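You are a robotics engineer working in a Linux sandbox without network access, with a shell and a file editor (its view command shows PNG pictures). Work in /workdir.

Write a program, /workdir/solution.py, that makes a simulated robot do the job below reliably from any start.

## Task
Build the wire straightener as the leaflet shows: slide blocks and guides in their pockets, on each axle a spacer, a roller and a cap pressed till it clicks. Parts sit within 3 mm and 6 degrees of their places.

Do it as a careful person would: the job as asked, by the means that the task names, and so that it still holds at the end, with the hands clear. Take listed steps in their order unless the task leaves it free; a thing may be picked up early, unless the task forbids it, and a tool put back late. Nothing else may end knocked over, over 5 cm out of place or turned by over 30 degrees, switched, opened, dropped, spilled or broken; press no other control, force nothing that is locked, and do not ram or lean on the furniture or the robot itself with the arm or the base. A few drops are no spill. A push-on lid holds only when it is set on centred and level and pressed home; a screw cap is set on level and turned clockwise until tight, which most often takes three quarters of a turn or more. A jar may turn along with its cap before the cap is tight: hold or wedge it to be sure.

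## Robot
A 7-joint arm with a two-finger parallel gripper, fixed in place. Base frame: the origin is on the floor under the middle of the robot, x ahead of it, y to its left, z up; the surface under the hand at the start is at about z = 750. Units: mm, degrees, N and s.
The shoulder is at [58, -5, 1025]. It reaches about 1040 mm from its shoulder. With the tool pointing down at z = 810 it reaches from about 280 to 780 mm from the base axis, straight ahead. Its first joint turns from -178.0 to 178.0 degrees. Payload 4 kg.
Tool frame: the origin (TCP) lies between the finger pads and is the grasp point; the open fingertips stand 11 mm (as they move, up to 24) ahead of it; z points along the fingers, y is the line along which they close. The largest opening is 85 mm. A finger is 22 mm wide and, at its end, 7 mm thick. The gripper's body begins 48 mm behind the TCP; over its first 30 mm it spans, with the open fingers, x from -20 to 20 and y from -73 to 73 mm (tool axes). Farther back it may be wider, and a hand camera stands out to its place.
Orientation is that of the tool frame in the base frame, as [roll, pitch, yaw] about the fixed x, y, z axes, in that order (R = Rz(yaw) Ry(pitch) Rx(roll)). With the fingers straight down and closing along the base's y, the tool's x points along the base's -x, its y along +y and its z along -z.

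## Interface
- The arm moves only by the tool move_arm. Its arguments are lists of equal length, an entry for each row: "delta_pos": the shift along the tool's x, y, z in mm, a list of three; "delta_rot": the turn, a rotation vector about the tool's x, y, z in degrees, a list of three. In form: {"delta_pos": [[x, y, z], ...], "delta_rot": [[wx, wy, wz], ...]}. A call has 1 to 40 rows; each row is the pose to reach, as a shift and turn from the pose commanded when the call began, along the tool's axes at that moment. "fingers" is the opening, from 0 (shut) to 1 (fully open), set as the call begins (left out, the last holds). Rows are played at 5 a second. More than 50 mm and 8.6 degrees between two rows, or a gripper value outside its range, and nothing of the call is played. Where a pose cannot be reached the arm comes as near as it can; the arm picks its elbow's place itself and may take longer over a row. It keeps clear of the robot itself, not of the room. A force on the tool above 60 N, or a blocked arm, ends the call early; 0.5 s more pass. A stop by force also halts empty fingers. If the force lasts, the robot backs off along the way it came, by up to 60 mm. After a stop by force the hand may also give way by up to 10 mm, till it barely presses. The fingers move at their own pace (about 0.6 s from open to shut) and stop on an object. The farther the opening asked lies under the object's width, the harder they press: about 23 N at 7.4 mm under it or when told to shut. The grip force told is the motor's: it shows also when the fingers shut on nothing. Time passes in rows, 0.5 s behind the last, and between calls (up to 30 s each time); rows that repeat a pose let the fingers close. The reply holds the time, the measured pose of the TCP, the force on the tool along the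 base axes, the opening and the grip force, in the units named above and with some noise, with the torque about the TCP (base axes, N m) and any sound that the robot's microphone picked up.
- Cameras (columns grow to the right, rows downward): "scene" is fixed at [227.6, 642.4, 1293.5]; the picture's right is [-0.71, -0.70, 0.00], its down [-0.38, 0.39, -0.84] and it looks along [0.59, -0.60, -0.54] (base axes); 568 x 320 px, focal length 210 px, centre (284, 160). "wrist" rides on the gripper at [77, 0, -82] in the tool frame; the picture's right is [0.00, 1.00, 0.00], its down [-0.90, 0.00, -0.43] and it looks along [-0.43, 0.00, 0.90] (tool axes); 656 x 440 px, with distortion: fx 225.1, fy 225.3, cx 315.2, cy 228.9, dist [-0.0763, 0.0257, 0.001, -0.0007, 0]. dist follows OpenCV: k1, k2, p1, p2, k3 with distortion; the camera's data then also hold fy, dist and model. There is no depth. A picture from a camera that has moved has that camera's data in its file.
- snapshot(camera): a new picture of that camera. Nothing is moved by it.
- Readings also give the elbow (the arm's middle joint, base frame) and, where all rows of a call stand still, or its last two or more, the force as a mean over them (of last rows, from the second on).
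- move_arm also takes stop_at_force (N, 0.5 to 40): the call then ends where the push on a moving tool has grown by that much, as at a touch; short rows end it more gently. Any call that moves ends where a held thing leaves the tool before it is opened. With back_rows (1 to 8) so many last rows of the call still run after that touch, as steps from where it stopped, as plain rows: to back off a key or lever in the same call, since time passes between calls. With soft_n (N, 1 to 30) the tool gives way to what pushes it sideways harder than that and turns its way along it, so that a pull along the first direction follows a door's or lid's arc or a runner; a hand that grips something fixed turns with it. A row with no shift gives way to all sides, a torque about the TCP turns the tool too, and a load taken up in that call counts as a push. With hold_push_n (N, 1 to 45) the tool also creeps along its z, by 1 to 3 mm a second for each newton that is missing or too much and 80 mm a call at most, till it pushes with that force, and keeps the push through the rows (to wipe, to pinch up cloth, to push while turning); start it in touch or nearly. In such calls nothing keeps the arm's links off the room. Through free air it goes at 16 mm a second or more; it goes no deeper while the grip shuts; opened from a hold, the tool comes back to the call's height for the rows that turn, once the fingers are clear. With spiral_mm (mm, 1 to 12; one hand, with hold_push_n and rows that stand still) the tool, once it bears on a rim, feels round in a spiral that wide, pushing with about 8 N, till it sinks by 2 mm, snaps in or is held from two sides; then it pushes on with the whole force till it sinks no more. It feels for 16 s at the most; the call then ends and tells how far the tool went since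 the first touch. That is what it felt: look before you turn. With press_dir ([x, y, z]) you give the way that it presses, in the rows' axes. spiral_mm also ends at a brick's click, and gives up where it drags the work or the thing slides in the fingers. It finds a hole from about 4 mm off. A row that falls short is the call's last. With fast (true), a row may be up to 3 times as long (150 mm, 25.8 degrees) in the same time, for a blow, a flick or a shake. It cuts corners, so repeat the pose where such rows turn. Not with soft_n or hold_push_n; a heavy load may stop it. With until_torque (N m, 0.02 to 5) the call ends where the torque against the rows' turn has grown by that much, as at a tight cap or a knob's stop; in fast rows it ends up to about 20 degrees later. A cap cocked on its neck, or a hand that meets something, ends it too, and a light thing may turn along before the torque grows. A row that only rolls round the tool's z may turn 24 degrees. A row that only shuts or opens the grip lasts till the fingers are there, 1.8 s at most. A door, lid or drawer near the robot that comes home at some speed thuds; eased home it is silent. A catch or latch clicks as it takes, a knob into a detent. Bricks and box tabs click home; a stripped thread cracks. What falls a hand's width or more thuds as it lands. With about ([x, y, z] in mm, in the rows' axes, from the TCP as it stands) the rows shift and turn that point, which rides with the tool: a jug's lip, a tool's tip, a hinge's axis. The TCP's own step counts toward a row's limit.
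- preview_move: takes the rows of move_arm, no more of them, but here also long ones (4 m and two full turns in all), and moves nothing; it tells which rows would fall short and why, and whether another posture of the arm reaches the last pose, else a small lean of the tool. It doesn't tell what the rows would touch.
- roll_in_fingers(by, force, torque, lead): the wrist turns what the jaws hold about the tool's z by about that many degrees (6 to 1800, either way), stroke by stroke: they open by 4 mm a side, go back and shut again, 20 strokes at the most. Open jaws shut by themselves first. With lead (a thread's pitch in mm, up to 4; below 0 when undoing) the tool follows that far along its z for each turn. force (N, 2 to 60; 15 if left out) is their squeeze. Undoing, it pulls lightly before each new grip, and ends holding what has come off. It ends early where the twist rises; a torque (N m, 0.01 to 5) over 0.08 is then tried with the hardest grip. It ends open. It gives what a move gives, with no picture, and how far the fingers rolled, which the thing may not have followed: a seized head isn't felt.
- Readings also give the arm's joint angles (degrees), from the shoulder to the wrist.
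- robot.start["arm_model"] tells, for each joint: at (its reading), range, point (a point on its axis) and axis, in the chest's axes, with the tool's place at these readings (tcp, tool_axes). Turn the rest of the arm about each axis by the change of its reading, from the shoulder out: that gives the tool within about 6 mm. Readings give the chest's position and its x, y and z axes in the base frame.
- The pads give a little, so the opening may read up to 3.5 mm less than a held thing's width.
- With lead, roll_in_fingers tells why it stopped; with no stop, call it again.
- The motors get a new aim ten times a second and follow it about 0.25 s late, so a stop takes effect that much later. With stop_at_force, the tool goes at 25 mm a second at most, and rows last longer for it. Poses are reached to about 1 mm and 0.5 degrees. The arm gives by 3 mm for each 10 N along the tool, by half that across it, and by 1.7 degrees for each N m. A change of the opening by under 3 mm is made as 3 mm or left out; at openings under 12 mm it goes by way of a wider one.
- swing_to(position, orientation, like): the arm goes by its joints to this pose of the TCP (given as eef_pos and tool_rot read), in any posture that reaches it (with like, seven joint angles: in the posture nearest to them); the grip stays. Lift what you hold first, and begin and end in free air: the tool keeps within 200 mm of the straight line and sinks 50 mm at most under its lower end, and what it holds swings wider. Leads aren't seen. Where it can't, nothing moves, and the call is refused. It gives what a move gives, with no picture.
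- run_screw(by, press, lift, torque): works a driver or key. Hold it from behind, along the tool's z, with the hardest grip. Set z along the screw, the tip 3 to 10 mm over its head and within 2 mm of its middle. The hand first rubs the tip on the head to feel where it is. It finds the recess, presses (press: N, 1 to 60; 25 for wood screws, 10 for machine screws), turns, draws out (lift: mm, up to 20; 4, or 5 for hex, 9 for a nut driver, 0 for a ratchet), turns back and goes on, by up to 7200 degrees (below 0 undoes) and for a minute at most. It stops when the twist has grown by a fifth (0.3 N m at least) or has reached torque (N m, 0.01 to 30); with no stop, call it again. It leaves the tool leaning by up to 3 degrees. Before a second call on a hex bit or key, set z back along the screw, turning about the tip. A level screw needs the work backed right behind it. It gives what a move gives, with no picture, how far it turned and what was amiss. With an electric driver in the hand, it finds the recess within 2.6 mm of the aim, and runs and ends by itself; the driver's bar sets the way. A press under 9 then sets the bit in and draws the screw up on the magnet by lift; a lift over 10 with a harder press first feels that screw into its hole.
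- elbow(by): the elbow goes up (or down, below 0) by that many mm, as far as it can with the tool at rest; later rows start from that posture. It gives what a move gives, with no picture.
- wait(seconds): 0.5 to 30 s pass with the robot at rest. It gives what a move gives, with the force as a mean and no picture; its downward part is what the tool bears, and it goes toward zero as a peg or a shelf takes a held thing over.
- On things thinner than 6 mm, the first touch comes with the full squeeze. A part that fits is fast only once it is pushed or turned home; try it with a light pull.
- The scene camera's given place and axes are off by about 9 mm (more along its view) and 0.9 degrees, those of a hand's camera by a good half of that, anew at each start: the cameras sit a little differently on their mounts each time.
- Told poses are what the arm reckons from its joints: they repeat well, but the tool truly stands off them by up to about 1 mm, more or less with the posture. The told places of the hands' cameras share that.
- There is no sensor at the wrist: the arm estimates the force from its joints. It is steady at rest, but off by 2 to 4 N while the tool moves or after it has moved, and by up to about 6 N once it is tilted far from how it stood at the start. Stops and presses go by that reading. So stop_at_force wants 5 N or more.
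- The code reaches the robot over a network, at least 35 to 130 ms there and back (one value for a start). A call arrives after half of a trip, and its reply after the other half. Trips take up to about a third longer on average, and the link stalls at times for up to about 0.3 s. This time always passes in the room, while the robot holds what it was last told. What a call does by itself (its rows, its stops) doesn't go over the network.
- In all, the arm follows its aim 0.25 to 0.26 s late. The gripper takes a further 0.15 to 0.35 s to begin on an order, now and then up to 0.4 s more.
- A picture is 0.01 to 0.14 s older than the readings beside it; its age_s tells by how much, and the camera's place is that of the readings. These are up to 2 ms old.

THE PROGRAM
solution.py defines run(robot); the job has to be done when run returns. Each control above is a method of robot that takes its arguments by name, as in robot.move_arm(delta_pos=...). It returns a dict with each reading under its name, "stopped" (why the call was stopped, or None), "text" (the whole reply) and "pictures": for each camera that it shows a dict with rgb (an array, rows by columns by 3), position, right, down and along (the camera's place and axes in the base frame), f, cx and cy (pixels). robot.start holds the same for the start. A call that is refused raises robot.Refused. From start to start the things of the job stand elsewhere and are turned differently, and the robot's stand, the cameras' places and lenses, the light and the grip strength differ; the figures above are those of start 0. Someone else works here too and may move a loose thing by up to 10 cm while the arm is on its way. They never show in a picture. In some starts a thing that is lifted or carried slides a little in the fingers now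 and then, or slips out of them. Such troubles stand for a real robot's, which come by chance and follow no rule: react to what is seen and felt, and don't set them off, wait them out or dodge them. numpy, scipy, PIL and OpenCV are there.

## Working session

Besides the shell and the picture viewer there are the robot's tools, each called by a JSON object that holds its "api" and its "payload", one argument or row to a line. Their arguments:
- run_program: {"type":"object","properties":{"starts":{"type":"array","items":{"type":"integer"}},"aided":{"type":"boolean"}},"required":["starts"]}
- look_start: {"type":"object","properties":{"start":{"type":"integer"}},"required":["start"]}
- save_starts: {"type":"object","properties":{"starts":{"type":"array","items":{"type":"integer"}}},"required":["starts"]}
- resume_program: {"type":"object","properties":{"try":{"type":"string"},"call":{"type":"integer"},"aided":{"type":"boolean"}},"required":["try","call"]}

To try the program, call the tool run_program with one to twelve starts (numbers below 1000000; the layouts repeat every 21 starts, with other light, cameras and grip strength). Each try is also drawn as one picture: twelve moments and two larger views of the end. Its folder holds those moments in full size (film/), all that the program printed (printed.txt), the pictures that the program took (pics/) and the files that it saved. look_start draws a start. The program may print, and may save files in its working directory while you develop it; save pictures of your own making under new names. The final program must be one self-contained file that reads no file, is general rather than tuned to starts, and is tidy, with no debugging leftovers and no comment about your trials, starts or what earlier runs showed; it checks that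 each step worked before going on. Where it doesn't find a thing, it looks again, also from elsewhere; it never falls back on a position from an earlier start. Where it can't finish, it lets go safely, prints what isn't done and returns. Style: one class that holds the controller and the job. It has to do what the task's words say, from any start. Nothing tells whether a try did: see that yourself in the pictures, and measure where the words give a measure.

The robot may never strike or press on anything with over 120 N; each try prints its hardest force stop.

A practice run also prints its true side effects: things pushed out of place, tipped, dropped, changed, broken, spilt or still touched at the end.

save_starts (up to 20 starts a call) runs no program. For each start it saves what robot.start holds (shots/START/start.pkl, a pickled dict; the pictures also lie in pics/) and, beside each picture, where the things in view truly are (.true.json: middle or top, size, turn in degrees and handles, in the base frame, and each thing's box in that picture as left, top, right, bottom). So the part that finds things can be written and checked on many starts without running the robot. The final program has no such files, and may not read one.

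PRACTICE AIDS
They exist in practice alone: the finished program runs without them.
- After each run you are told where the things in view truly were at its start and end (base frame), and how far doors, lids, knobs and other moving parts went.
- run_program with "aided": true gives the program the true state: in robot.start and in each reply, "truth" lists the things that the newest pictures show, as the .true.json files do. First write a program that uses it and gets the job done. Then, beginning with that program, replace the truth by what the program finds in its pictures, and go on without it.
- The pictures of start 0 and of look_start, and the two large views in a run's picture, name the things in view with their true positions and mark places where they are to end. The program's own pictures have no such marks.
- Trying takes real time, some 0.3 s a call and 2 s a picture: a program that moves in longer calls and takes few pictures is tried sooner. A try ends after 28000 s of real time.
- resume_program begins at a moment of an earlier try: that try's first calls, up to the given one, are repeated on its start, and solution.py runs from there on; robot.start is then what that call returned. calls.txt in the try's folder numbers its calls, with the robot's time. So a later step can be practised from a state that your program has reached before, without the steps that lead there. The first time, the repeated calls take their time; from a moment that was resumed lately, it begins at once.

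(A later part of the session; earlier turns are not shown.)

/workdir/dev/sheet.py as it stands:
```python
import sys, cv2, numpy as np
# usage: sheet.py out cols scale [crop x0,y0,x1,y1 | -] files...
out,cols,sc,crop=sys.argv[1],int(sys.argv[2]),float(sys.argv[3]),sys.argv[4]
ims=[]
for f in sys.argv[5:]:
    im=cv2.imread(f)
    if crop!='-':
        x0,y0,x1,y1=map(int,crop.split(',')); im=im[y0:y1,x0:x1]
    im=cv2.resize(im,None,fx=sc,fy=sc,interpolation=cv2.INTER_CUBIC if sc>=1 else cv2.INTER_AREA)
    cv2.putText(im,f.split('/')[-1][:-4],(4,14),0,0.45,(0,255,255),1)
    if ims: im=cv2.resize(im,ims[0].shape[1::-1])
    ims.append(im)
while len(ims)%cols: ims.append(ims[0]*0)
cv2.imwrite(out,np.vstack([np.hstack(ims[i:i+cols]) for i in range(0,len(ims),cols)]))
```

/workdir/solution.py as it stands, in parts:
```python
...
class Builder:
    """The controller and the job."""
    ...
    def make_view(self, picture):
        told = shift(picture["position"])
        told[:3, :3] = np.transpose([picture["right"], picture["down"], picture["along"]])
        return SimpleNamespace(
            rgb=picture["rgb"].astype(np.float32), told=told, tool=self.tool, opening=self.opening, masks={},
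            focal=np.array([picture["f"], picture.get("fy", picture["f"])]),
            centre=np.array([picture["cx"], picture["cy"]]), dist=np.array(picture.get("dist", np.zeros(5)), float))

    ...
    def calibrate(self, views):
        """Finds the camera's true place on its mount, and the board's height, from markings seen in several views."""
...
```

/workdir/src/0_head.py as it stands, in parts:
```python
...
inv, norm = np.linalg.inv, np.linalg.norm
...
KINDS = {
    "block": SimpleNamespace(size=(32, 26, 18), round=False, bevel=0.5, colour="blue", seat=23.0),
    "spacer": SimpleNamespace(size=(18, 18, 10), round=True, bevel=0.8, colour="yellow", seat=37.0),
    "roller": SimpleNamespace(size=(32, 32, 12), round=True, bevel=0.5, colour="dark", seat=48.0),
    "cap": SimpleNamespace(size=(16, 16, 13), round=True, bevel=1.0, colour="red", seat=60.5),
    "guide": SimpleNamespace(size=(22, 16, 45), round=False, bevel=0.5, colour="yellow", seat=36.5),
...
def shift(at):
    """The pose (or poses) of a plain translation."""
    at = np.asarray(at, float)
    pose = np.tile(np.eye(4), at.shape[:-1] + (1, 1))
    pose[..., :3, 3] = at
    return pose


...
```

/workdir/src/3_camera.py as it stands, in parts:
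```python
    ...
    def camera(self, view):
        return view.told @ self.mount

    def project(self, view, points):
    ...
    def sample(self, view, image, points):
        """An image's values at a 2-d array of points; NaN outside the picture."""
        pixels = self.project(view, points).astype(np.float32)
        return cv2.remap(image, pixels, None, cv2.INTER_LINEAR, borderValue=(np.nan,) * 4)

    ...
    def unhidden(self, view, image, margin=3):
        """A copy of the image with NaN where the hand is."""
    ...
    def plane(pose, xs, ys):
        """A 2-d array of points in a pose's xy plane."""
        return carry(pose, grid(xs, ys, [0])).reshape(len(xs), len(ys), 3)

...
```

View /tmp/s.png

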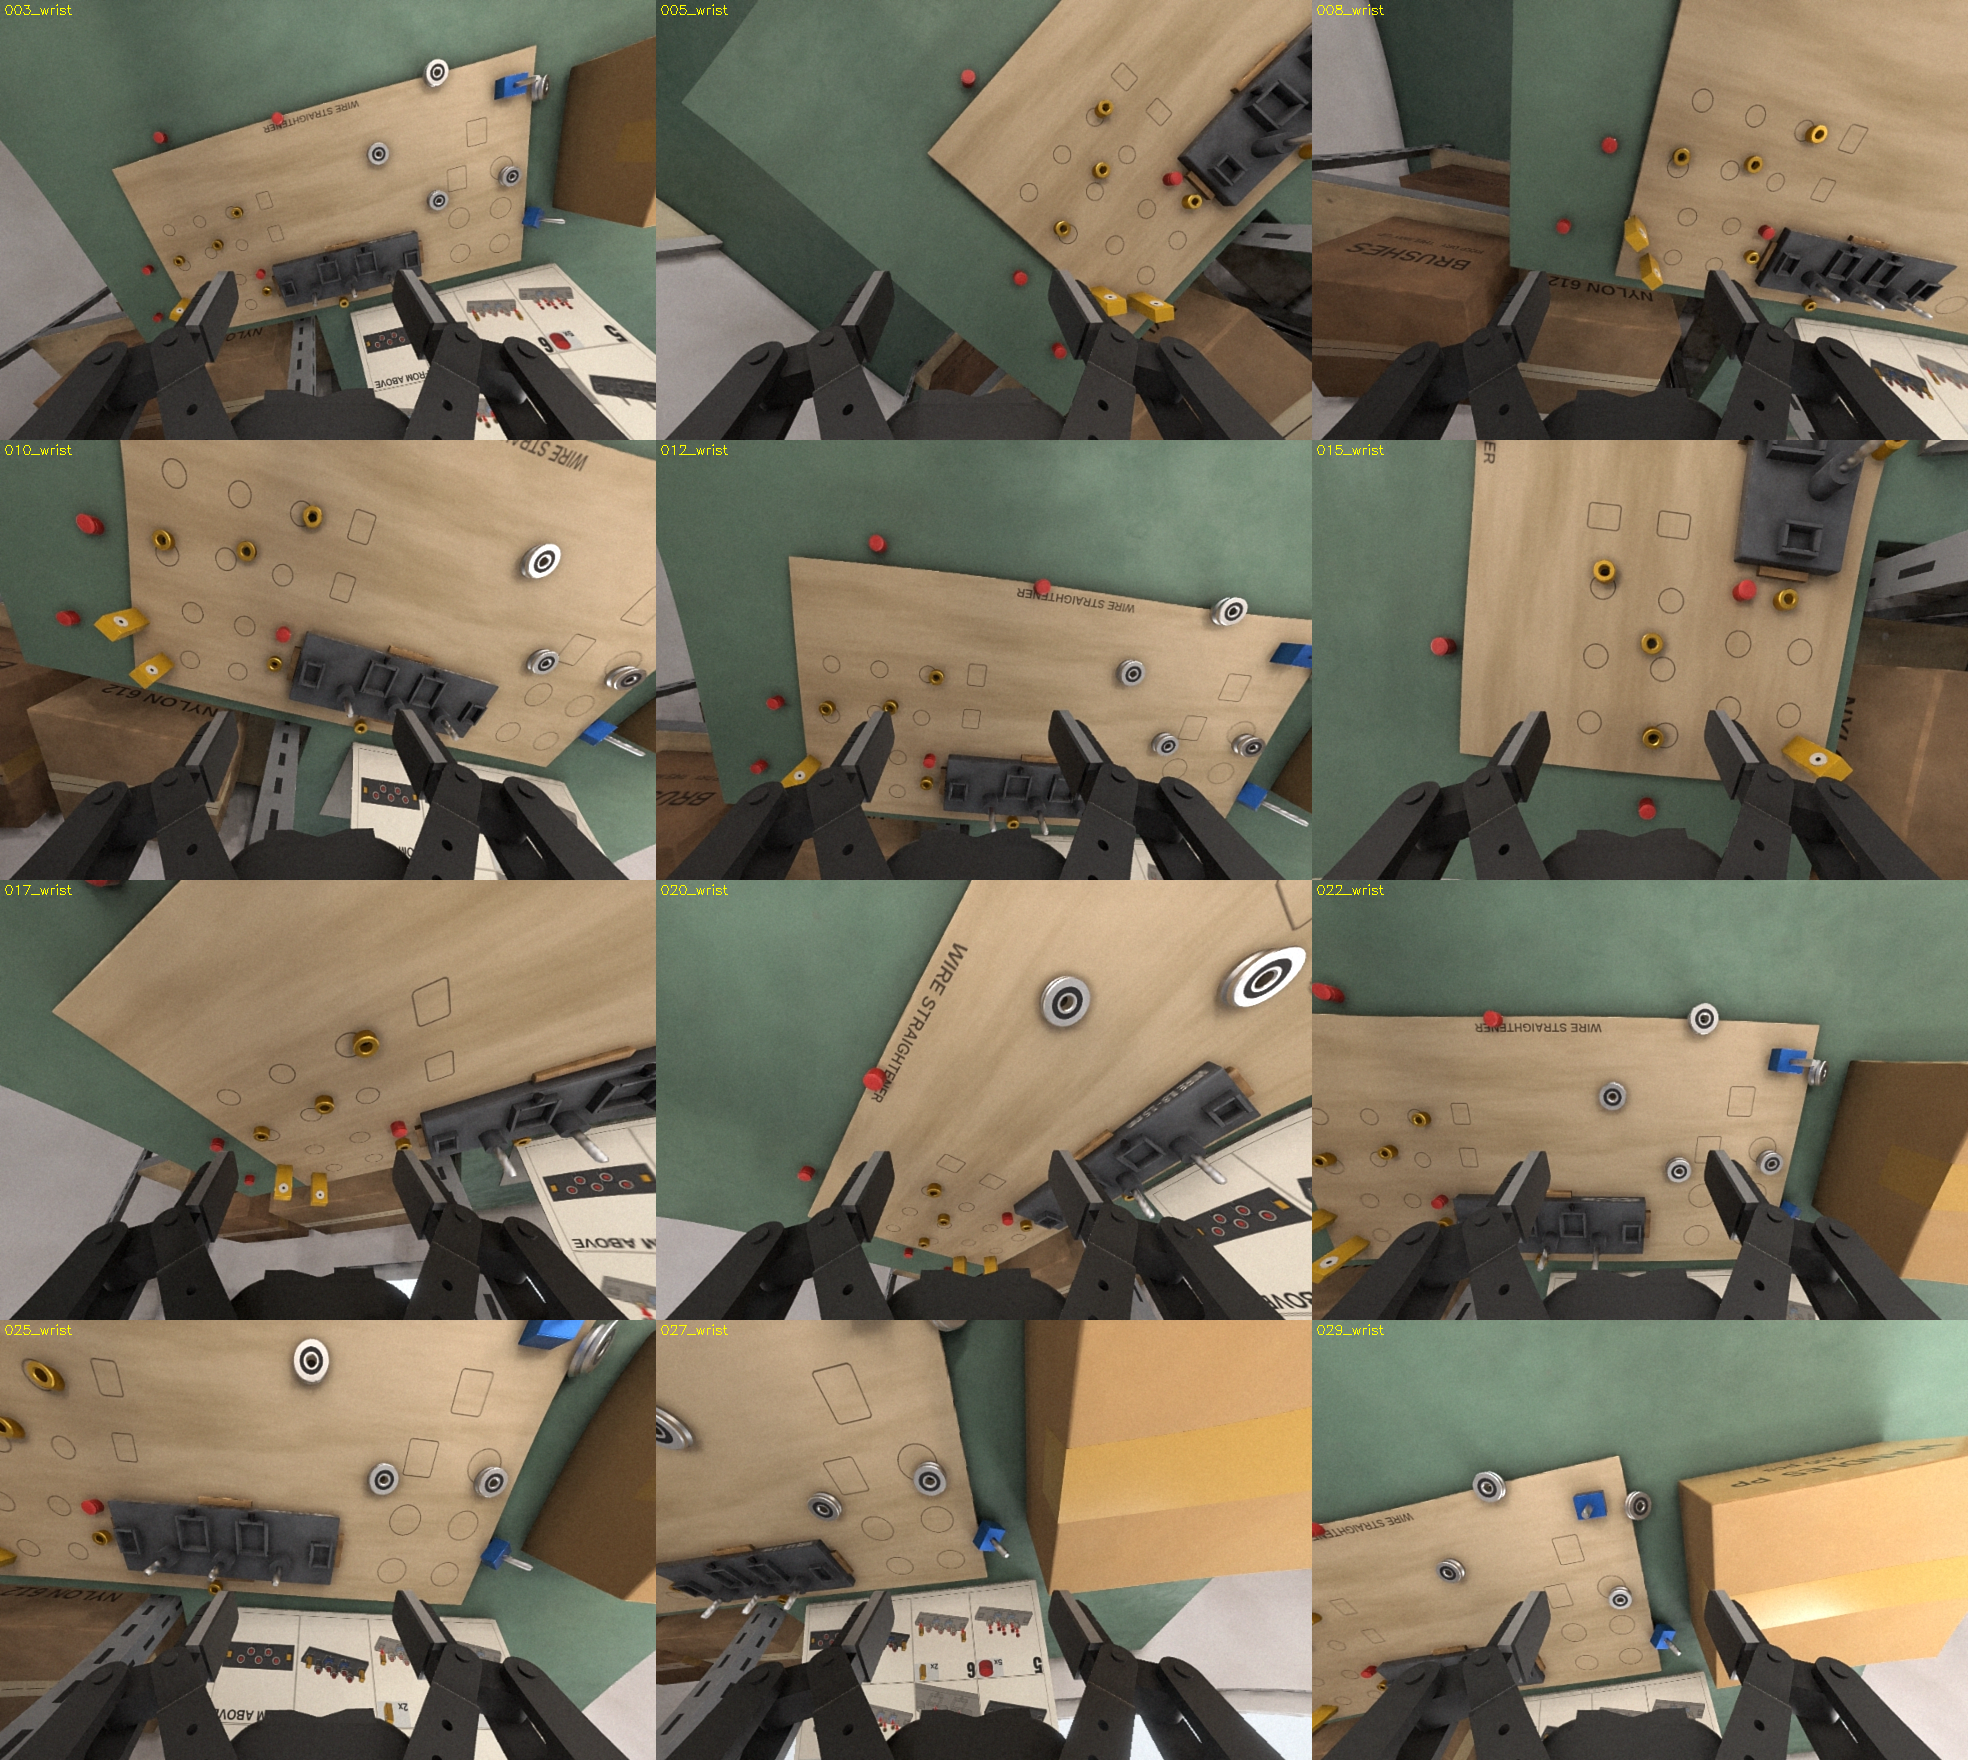

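```bash
cd /workdir && cat > dev/lib.py <<'E'
import sys, glob, pickle, numpy as np, cv2
from types import SimpleNamespace
def build(extra=''):
    src=''.join(open(f).read() for f in sorted(glob.glob('/workdir/src/[0-9]_*.py')))
    ns={'__name__':'sol'}; exec(compile(src+extra,'/workdir/solution.py','exec'),ns); return SimpleNamespace(**ns),src
S,SRC=build()
RUNS={int(f.split('start')[1].split('/')[0]):f for f in sorted(glob.glob('/workdir/runs/00[78]_start*/data.pkl'))}
def load(n):
    d=pickle.load(open(RUNS[n],'rb'))
    b=S.Builder(SimpleNamespace(start=d['start']))
    V=[]
    for l in d['log']:
        b.tool,b.opening=l['tool'],l['opening']; v=b.make_view(l['pic']); v.tag=l['tag']; v.truth=l['truth']; V.append(v)
    b.board=d['board'].copy()
    return b,V,d
E
cat > /tmp/t1.py <<'E'
import sys; sys.path.insert(0,'/workdir/dev')
from lib import *
import time
M={}
for n in RUNS:
    b,V,d=load(n)
    sv=[v for v in V if v.tag=='survey']
    t=time.time(); ok=b.calibrate(sv[2:9]); 
    print(n,len(sv),ok,b.mount[:3,3].round(2),S.Rotation.from_matrix(b.mount[:3,:3]).as_rotvec(degrees=True).round(2),round(b.table,2),round(time.time()-t,1))
    m1=b.mount.copy()
    b.mount=np.eye(4); b.table=750.; b.board=d['board'].copy()
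    ok=b.calibrate([v for v in V[1:]][:24:2])
    print('   ',ok,b.mount[:3,3].round(2),S.Rotation.from_matrix(b.mount[:3,:3]).as_rotvec(degrees=True).round(2),round(b.table,2))
    M[n]=(m1,b.table)
pickle.dump(M,open('/tmp/mounts.pkl','wb'))
E
python3 /tmp/t1.py
```

```text
camera calibrated on 590 matches, to 0.15 mm
1 12 True [ 3.99 -4.63 -0.53] [-0.57  0.17  0.07] 749.99 1.2
camera calibrated on 751 matches, to 0.16 mm
    True [ 3.85 -4.84 -0.2 ] [-0.52  0.25  0.05] 749.88
camera calibrated on 732 matches, to 0.21 mm
5 12 True [ 2.71 -0.59 -2.52] [ 0.22  0.03 -0.17] 751.01 1.1
camera calibrated on 1585 matches, to 0.29 mm
    True [ 2.94 -1.03 -2.72] [ 0.11  0.05 -0.21] 750.76
camera calibrated on 759 matches, to 0.14 mm
10 12 True [ -1.18  -1.96 -13.45] [ 0.65  0.02 -0.02] 750.27 1.1
camera calibrated on 963 matches, to 0.15 mm
    True [ -1.26  -1.86 -13.56] [ 0.68  0.01 -0.  ] 750.13
camera calibrated on 616 matches, to 0.19 mm
11 12 True [ 3.28  6.35 -5.32] [ 0.22 -0.27  0.24] 749.46 1.1
camera calibrated on 455 matches, to 0.18 mm
    True [ 2.98  6.42 -6.25] [ 0.19 -0.22  0.25] 749.98
camera calibrated on 591 matches, to 0.16 mm
12 12 True [-2.4   0.92 -4.53] [0.23 1.01 0.14] 750.98 1.1
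camera calibrated on 939 matches, to 0.33 mm
    True [-2.04 -0.03 -3.55] [0.07 0.97 0.15] 749.79
camera calibrated on 446 matches, to 0.15 mm
13 12 True [-4.25  2.94  0.82] [-0.39 -0.32 -0.15] 749.92 1.0
camera calibrated on 430 matches, to 0.18 mm
    True [-4.38  2.89  0.51] [-0.4  -0.37 -0.08] 750.25
camera calibrated on 661 matches, to 0.16 mm
14 12 True [  1.59   7.05 -12.11] [0.09 0.56 0.06] 750.56 1.1
camera calibrated on 585 matches, to 0.15 mm
    True [  1.78   7.42 -12.02] [0.16 0.51 0.06] 750.58
camera calibrated on 618 matches, to 0.19 mm
15 12 True [4.93 0.21 0.24] [ 0.24 -0.19  0.2 ] 750.28 1.1
camera calibrated on 1505 matches, to 0.18 mm
    True [ 5.28 -0.17  0.85] [ 0.18 -0.23  0.16] 749.9
camera calibrated on 542 matches, to 0.10 mm
17 12 True [ 0.58  1.   -2.23] [ 0.2  -0.04 -0.02] 750.48 1.1
camera calibrated on 662 matches, to 0.17 mm
    True [ 0.65  0.84 -2.06] [ 0.15 -0.01 -0.05] 750.22
camera calibrated on 555 matches, to 0.12 mm
2 12 True [ 5.46  1.68 -0.2 ] [0.07 0.42 0.2 ] 750.86 1.1
camera calibrated on 1055 matches, to 0.16 mm
    True [5.68 1.49 0.14] [0.05 0.42 0.18] 750.42
camera calibrated on 472 matches, to 0.17 mm
3 12 True [ -0.34   6.57 -10.09] [-0.64 -0.28  0.07] 751.18 1.0
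camera calibrated on 502 matches, to 0.13 mm
    True [ -0.4    7.19 -10.65] [-0.57 -0.3   0.09] 751.77
camera calibrated on 438 matches, to 0.16 mm
6 12 True [ 0.06 -0.32  8.04] [0.09 0.14 0.34] 750.19 1.0
camera calibrated on 483 matches, to 0.12 mm
    True [0.38 0.21 7.18] [0.09 0.05 0.3 ] 750.88
camera calibrated on 603 matches, to 0.27 mm
7 12 True [ 5.21 -2.32 15.63] [-0.32  0.19  0.21] 750.99 1.1
camera calibrated on 713 matches, to 0.17 mm
    True [ 5.8  -2.55 16.76] [-0.29  0.12  0.17] 750.11
camera calibrated on 582 matches, to 0.11 mm
8 12 True [2.52 4.55 5.02] [-0.24  0.07  0.25] 749.95 1.1
camera calibrated on 929 matches, to 0.16 mm
    True [2.56 4.73 4.1 ] [-0.27  0.07  0.25] 750.73
```

```bash
cd /workdir && cat >> dev/lib.py <<'E'
def loadc(n):
    b,V,d=load(n)
    M=pickle.load(open('/workdir/dev/mounts.pkl','rb'))
    b.mount,b.table=M[n]; b.board[2,3]=b.table+6
    b.lens=(np.linalg.inv(V[0].tool)@b.camera(V[0]))[:3,3]
    return b,V,d
def crop(b,v,p,r=40,size=200):
    c=b.project(v,np.array(p,float)); dist=np.linalg.norm(b.camera(v)[:3,3]-p); k=size/(2*r*225/dist)
    M=np.array([[k,0,size/2-k*c[0]],[0,k,size/2-k*c[1]]])
    return cv2.warpAffine(np.clip(v.rgb,0,255).astype(np.uint8),M,(size,size),flags=cv2.INTER_CUBIC),M
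def sheet(ims,cols,out):
    ims=list(ims)
    while len(ims)%cols: ims.append(ims[0]*0)
    cv2.imwrite(out,np.vstack([np.hstack(ims[i:i+cols]) for i in range(0,len(ims),cols)])[...,::-1])
E
cp /tmp/mounts.pkl dev/ && cat > /tmp/t2.py <<'E'
import sys; sys.path.insert(0,'/workdir/dev')
from lib import *
ims=[]
for n in RUNS:
    b,V,d=loadc(n)
    T={tuple(t['centre']):t for t in d['truth']}
    cnt={}
    for v in V:
        if v.tag[0]=='close':
            t=T[tuple(v.tag[2])]
            if t['tilt']:
                cnt[v.tag[2]]=cnt.get(v.tag[2],0)+1
                if cnt[v.tag[2]]>3: continue
                im,_=crop(b,v,t['centre'],42 if 'bl' in t['name'] or 'gui' in t['name'] else 28,160); cv2.putText(im,f"{n} t{t['tilt']}",(2,12),0,0.4,(255,255,0)); ims.append(im)
sheet(ims,12,'/tmp/s.png')
E
python3 /tmp/t2.py
```

```text
(no output)
```

View /tmp/s.png

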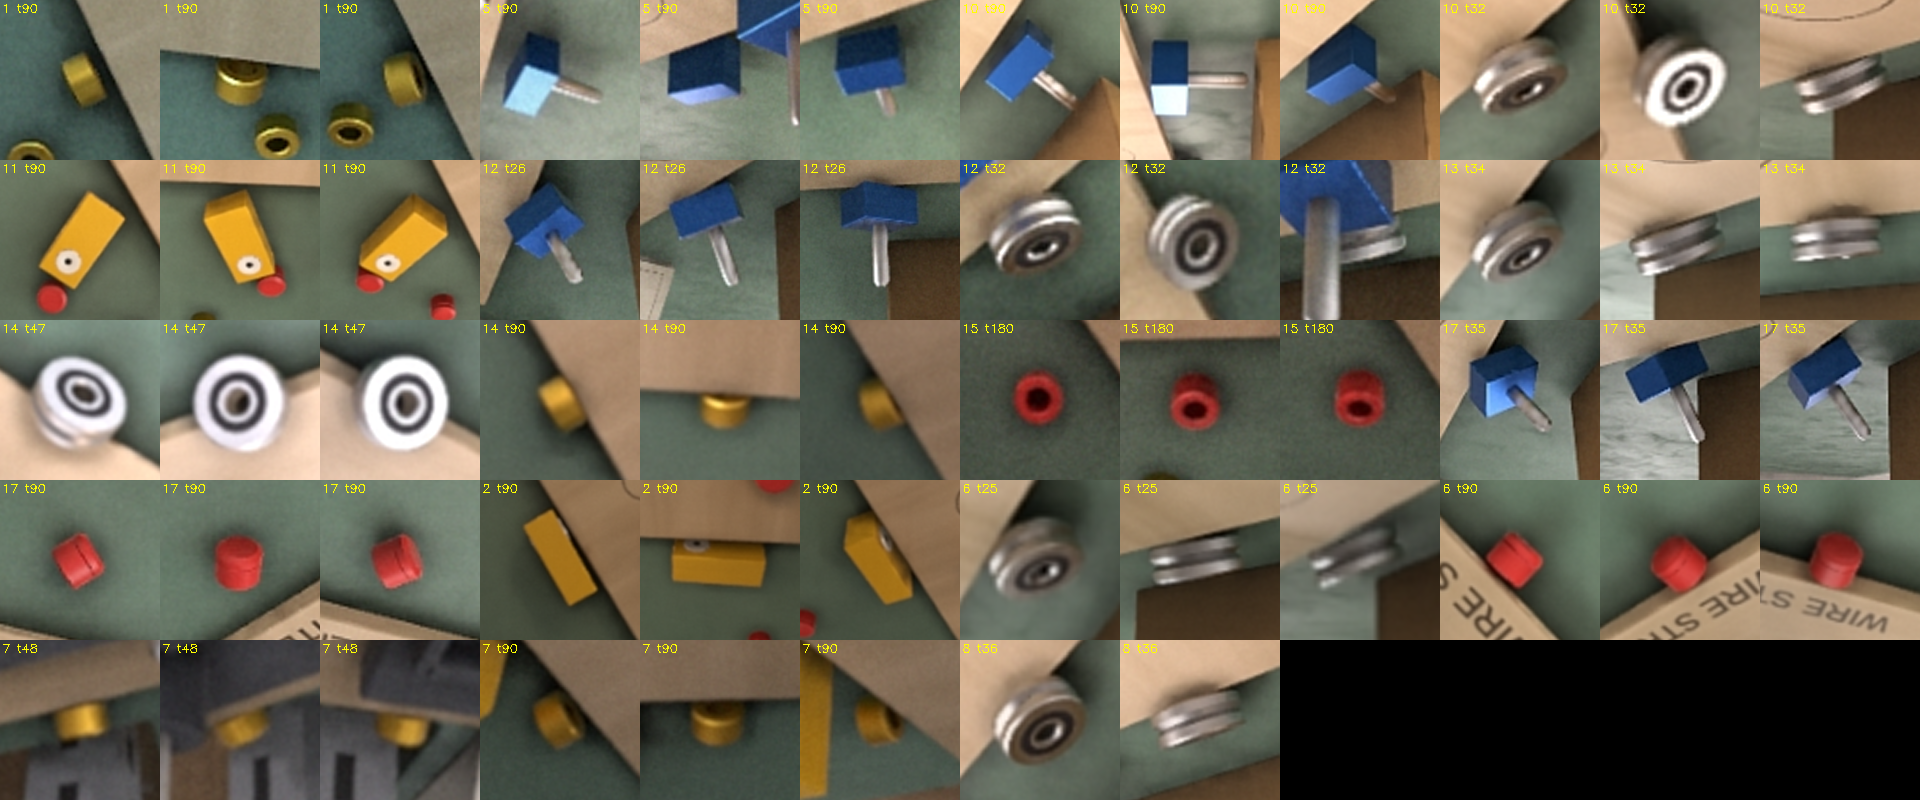

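```bash
cd /workdir && cat > /tmp/t3.py <<'E'
import sys; sys.path.insert(0,'/workdir/dev')
from lib import *
for n in sorted(RUNS):
    d=pickle.load(open(RUNS[n],'rb'))
    T=d['truth']; B=[t for t in T if 'kit board' in t['name']]
    c=np.array(B[0]['centre'])
    s=f"{n} board {c[:2]} "
    for t in T:
        if 'carton of' in t['name'] or 'leaflet' in t['name'] or 'bed' in t['name']:
            s+=f"| {t['name'][-7:]} {(np.array(t['centre'])-c)[:2].astype(int)} {t['yaw']:.0f} "
    P=[np.array(t['centre'])-c for t in T if any(k in t['name'] for k in S.KINDS)]
    P=np.array(P)
    s+=f" parts x {P[:,0].min():.0f}..{P[:,0].max():.0f} y {P[:,1].min():.0f}..{P[:,1].max():.0f} n={len(P)} back:"+str([tuple(int(u) for u in p[:2]) for p in P if p[0]>170])
    print(s)
names=set()
for n in RUNS:
    d=pickle.load(open(RUNS[n],'rb'))
    for t in d['truth']:
        if not any(k in t['name'] for k in S.KINDS): names.add((t['name'],tuple(t['size'])))
print(names)
E
python3 /tmp/t3.py; python3 dev/sheet.py /tmp/s.png 3 1 - runs/008_start{7,6,3}/pics/000_scene.png runs/007_start1/pics/000_scene.png  runs/008_start{11,15}/pics/000_scene.png
```

```text
1 board [635. 230.] | ner bed [100   0] -90 | leaflet [321 170] -93 | handles [-25 510] -90  parts x -154..184 y -440..367 n=19 back:[(184, 367)]
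2 board [635. 180.] | ner bed [100   0] -90 | leaflet [328 164] -82 | handles [-25 510] -90  parts x -174..174 y -417..311 n=19 back:[(174, -384)]
3 board [635.  80.] | ner bed [100   0] -90 | handles [-25 510] -90 | leaflet [329 165] -97  parts x -165..190 y -386..350 n=19 back:[(190, -150)]
5 board [635.  80.] | ner bed [100   0] -90 | handles [-25 510] -90 | leaflet [322 146] -95  parts x -171..155 y -292..368 n=19 back:[]
6 board [685. 230.] | ner bed [100   0] -90 | leaflet [315 166] -92 | handles [-25 510] -90  parts x -184..86 y -384..346 n=19 back:[]
7 board [635.  80.] | ner bed [100   0] -90 | leaflet [290 140] -90 | handles [-25 510] -90  parts x -173..184 y -372..267 n=19 back:[(184, -106)]
8 board [635.  80.] | ner bed [100   0] -90 | handles [-25 510] -90 | leaflet [316 152] -93  parts x -174..156 y -368..375 n=20 back:[]
10 board [635. 180.] | ner bed [100   0] -90 | handles [-25 510] -90 | leaflet [338 150] -97  parts x -166..163 y -369..361 n=19 back:[]
11 board [635. 180.] | ner bed [100   0] -90 | leaflet [304 168] -87 | handles [-25 510] -90  parts x -171..188 y -439..329 n=19 back:[(188, -241)]
12 board [635. 130.] | ner bed [100   0] -90 | handles [-25 510] -90 | leaflet [303 196] -89  parts x -197..168 y -408..348 n=19 back:[]
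13 board [635. 280.] | ner bed [100   0] -90 | leaflet [324 149] -89 | handles [-25 510] -90  parts x -170..145 y -415..339 n=19 back:[]
14 board [635. 180.] | handles [-25 510] -90 | ner bed [100   0] -90  parts x -180..70 y -423..308 n=19 back:[]
15 board [635. 130.] | ner bed [100   0] -90 | handles [-25 510] -90 | leaflet [326 155] -94  parts x -170..159 y -408..364 n=19 back:[]
17 board [635. 230.] | ner bed [100   0] -90 | leaflet [320 158] -82 | handles [-25 510] -90  parts x -204..167 y -349..352 n=19 back:[]
{('black bristle hank', (52.0, 51.0, 28.0)), ('straightener leaflet', (420.0, 193.0, 265.0)), ('carton of handles', (240.0, 220.0, 110.0)), ('paper band', (55.0, 54.0, 22.0)), ('straightener bed', (260.0, 90.0, 63.0)), ('straightener kit board', (660.0, 350.0, 18.0)), ('nylon stock carton', (300.0, 280.0, 200.0))}
```

View /tmp/s.png

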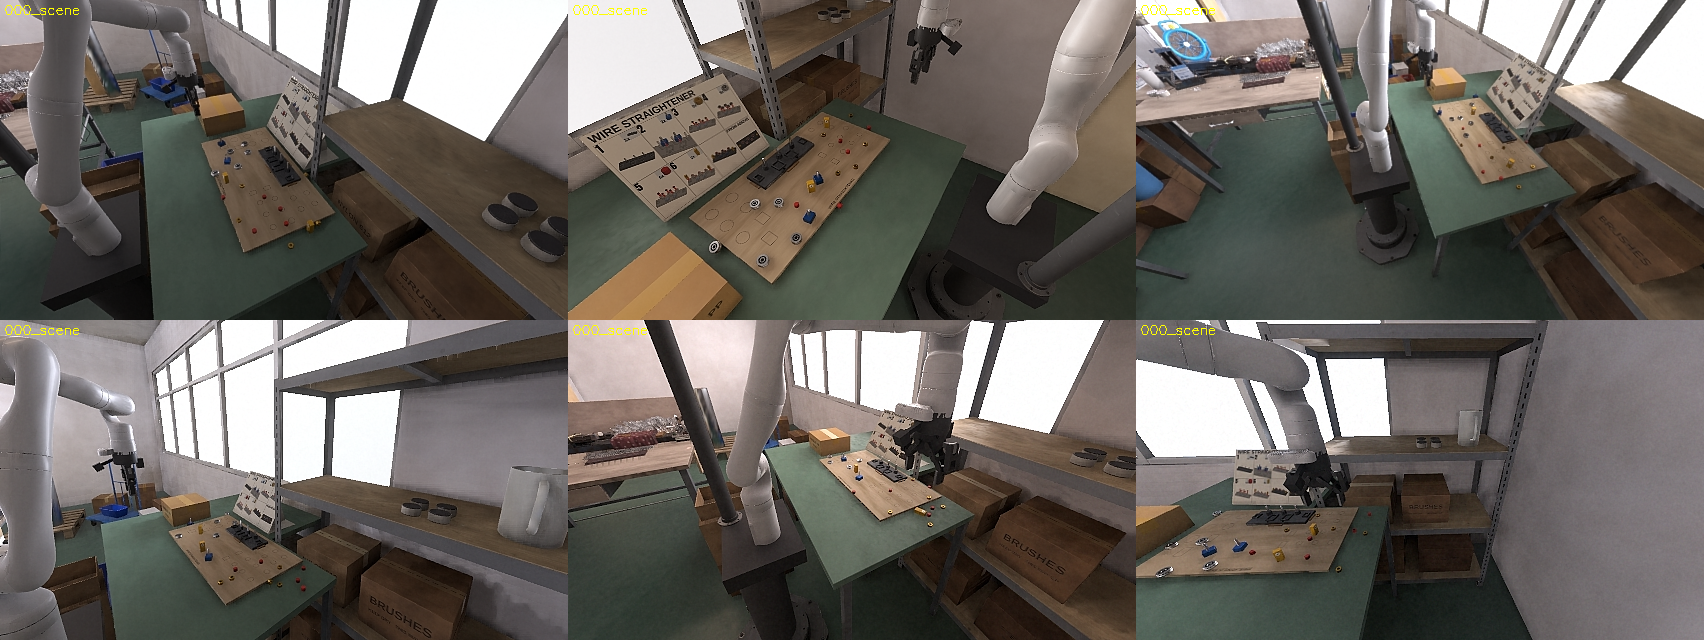

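```bash
cd /workdir && cat > /tmp/t4.py <<'E'
import sys; sys.path.insert(0,'/workdir/dev')
from lib import *
import matplotlib; matplotlib.use('Agg')
E
python3 /tmp/t4.py 2>&1 | tail -1
cat > /tmp/t4.py <<'E'
import sys; sys.path.insert(0,'/workdir/dev')
from lib import *
col={'block':(0,90,255),'spacer':(255,160,0),'roller':(200,200,200),'cap':(255,0,0),'guide':(255,255,0),'wood':(190,140,100),'table':(0,200,0),'bed':(255,0,255),'carton':(0,255,255)}
ims=[np.zeros((900,900,3),np.uint8) for _ in range(2)]
rng=np.random.default_rng(0)
for n in sorted(RUNS):
    b,V,d=loadc(n)
    B=np.array([t for t in d['truth'] if 'kit board' in t['name']][0]['centre'])
    pts={k:[] for k in col}
    for v in V[1:]:
        im=b.unhidden(v,cv2.GaussianBlur(v.rgb,(0,0),0.8),12)
        def add(k,P):
            c=b.sample(v,im,P[None])[0]; c=c[np.isfinite(c[:,0])]; pts[k].append(c)
        for t in v.truth:
            k=[k for k in S.KINDS if k in t['name']]
            if not k or t['tilt']: continue
            k=k[0]; c=np.array(t['centre'])-([0,0,15.5] if k=='block' else 0)
            if np.linalg.norm(b.camera(v)[:3,3]-c)>330: continue
            a=rng.uniform(0,6.3,4); r={'block':9,'spacer':6.5,'roller':13,'cap':4,'guide':4}[k]
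            add(k,c+np.c_[r*np.cos(a),r*np.sin(a),np.ones(4)*S.KINDS[k].size[2]/2*(1 if k in('spacer','roller') else rng.choice([0,1]))])
        add('wood',B+np.c_[rng.uniform(-160,0,8),rng.uniform(-300,300,8),np.ones(8)*3])
        add('table',B+np.c_[rng.uniform(-260,-190,4),rng.uniform(-300,300,4),-np.ones(4)*9])
        add('table',B+np.c_[rng.uniform(-160,160,4),rng.choice([-1,1],4)*rng.uniform(350,390,4),-np.ones(4)*9])
        add('bed',B+np.c_[rng.uniform(65,135,4),rng.uniform(-120,120,4),np.ones(4)*17])
        add('carton',B+np.c_[rng.uniform(-125,75,2),np.ones(2)*400,rng.uniform(0,90,2)])
    pts={k:np.vstack(p) for k,p in pts.items()}
    wood=np.median(pts['wood']/pts['wood'].sum(1,keepdims=True),0); print(n,wood.round(3),np.median(pts['wood'],0))
    for k,p in pts.items():
        for j,q in enumerate((p,p*np.array([.405,.333,.262])/wood)):
            q=q/(q.sum(1,keepdims=True)+10)
            for x,y in zip(450+(q[:,0]-q[:,1])*700,450-(q[:,1]-q[:,2])*900): ims[j][int(np.clip(y,0,899)),int(np.clip(x,0,899))]=col[k]
for im in ims:
    for g in np.arange(-.6,.61,.1):
        cv2.line(im,(int(450+g*700),0),(int(450+g*700),899),(50,50,50) if abs(g)>.01 else (110,110,110)); cv2.line(im,(0,int(450-g*900)),(899,int(450-g*900)),(50,50,50) if abs(g)>.01 else (110,110,110))
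sheet([im[:800] for im in ims],2,'/tmp/s.png')
E
python3 /tmp/t4.py
```

```text
ModuleNotFoundError: No module named 'matplotlib'
1 [0.358 0.343 0.299] [172.10156 163.9978  142.536  ]
2 [0.419 0.335 0.247] [156.80936 123.95921  91.61888]
3 [0.382 0.332 0.287] [179.20496 153.45364 134.77112]
5 [0.402 0.334 0.265] [209.076   170.66866 134.87547]
6 [0.401 0.337 0.263] [172.2118   145.50436  115.559326]
7 [0.396 0.333 0.27 ] [154.11972 128.74954 106.12158]
8 [0.401 0.333 0.267] [209.5963  172.01662 139.97173]
10 [0.406 0.333 0.261] [220.94406 183.28175 145.7644 ]
11 [0.399 0.335 0.266] [243.39001 203.56015 161.02357]
12 [0.397 0.338 0.265] [172.12225 146.69833 113.92408]
13 [0.393 0.335 0.273] [213.93945 181.15976 149.84232]
14 [0.391 0.33  0.279] [211.09903 179.81927 151.41014]
15 [0.412 0.329 0.258] [180.04976 144.96695 114.78108]
17 [0.396 0.335 0.269] [190.52893  160.94644  127.998985]
```

View /tmp/s.png

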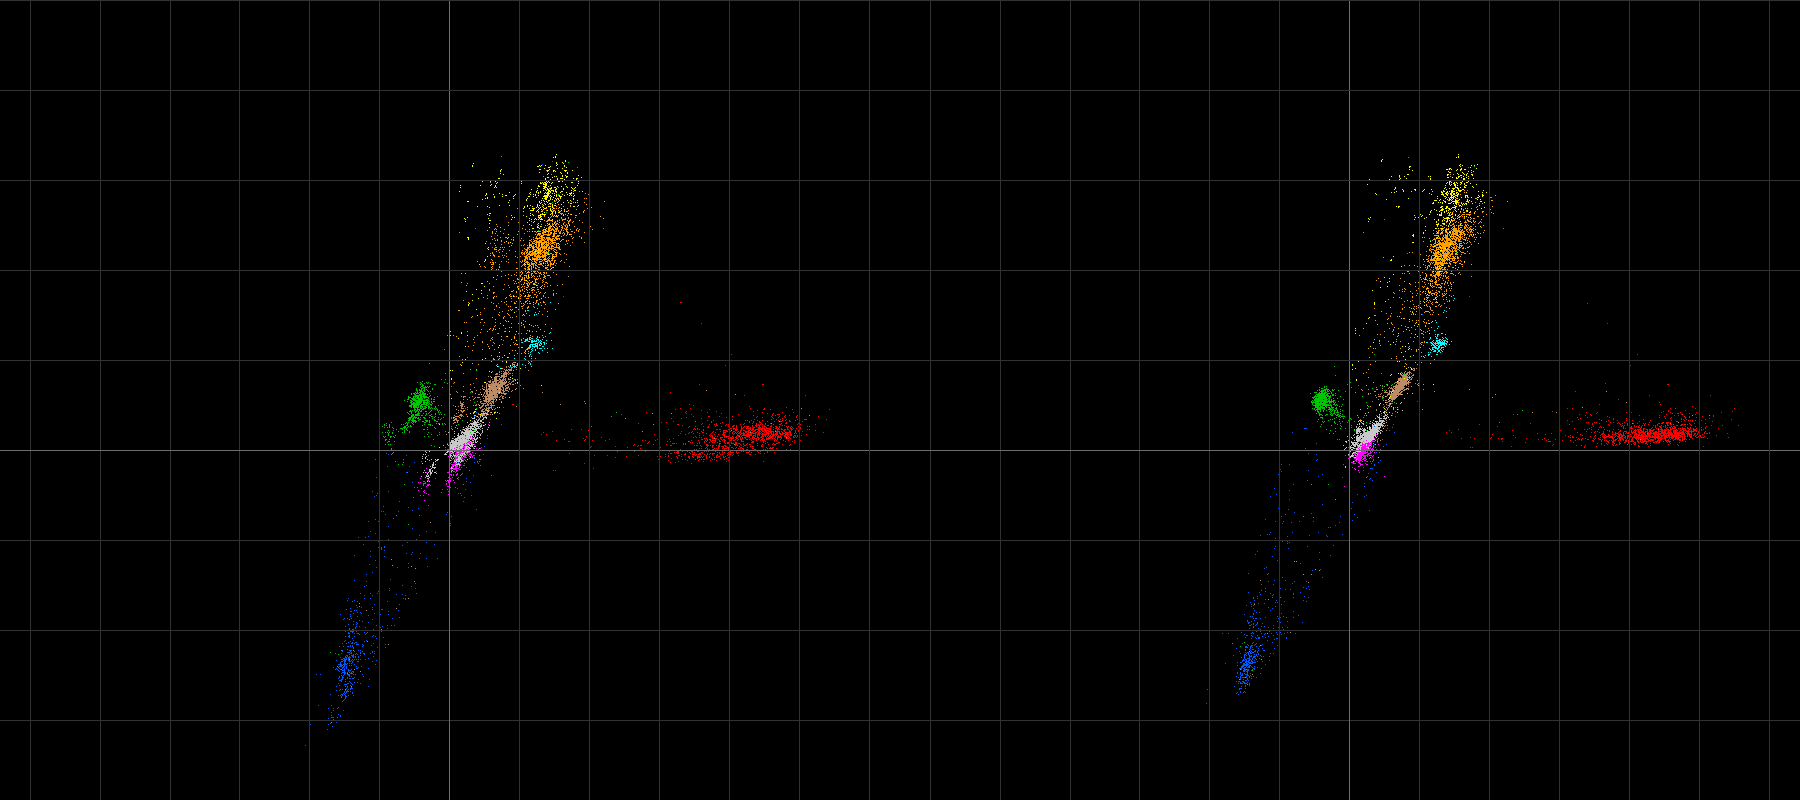

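```bash
cd /workdir && cat > /tmp/t5.py <<'E'
import sys; sys.path.insert(0,'/workdir/dev')
from lib import *
ims=[]; prof=[]
for n in sorted(RUNS):
    b,V,d=loadc(n)
    T={tuple(t['centre']):t for t in d['truth']}
    seen=set()
    for v in V:
        if v.tag[0]=='close':
            t=T[tuple(v.tag[2])]; c=np.array(t['centre'])
            if not t['tilt'] and 'roller' in t['name'] and v.tag[2] not in seen:
                seen.add(v.tag[2])
                xs=np.arange(-22,22.01,.2); f=b.sample(v,v.rgb,b.plane(S.shift([c[0],c[1],round(c[2]+6)+b.table-750]),xs,xs)).max(-1)
                best=None
                X,Y=np.meshgrid(xs,xs,indexing='ij')
                for dx in np.arange(-2,2.1,.2):
                    for dy in np.arange(-2,2.1,.2):
                        r=(np.hypot(X-dx,Y-dy)/.25).astype(int); p=np.bincount(r.ravel(),np.nan_to_num(f).ravel())/np.maximum(np.bincount(r.ravel()),1)
                        s=np.std(p[16:56])
                        if best is None or s>best[0]: best=(s,p[:76],dx,dy)
                prof.append(best[1]/best[1][54]); print(n,round(best[2],1),round(best[3],1),end='; ')
            if len(ims)<24 and not t['tilt'] and any(k in t['name'] for k in('guide','cap','spacer','roller')) and n in(2,10,12,13) and (len(ims)+n)%1==0:
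                ims.append(crop(b,v,c,30 if 'guide' in t['name'] else 20,240)[0])
p=np.mean(prof,0); print(); print([(i*.25+.125,round(float(x),2)) for i,x in enumerate(p)][10::2])
sheet(ims,8,'/tmp/s.png')
E
python3 /tmp/t5.py
```

```text
1 1.0 0.2; 1 0.6 1.2; 2 -1.2 0.4; 2 -1.6 0.6; 3 -0.0 0.6; 5 0.6 0.8; 6 0.2 -1.6; 8 -0.6 -0.4; 11 1.0 -0.2; 12 0.2 -1.8; 13 1.6 -0.2; 14 1.0 0.2; 14 1.4 0.2; 15 -2.0 0.6; 15 -1.8 -0.2; 17 0.6 -0.8; 
[(2.625, 0.28), (3.125, 0.32), (3.625, 0.42), (4.125, 0.57), (4.625, 0.75), (5.125, 0.87), (5.625, 0.93), (6.125, 0.88), (6.625, 0.72), (7.125, 0.53), (7.625, 0.41), (8.125, 0.37), (8.625, 0.36), (9.125, 0.39), (9.625, 0.47), (10.125, 0.64), (10.625, 0.83), (11.125, 0.95), (11.625, 1.0), (12.125, 1.0), (12.625, 1.01), (13.125, 1.0), (13.625, 1.0), (14.125, 0.99), (14.625, 0.98), (15.125, 0.93), (15.625, 0.87), (16.125, 0.82), (16.625, 0.77), (17.125, 0.76), (17.625, 0.75), (18.125, 0.76), (18.625, 0.77)]
```

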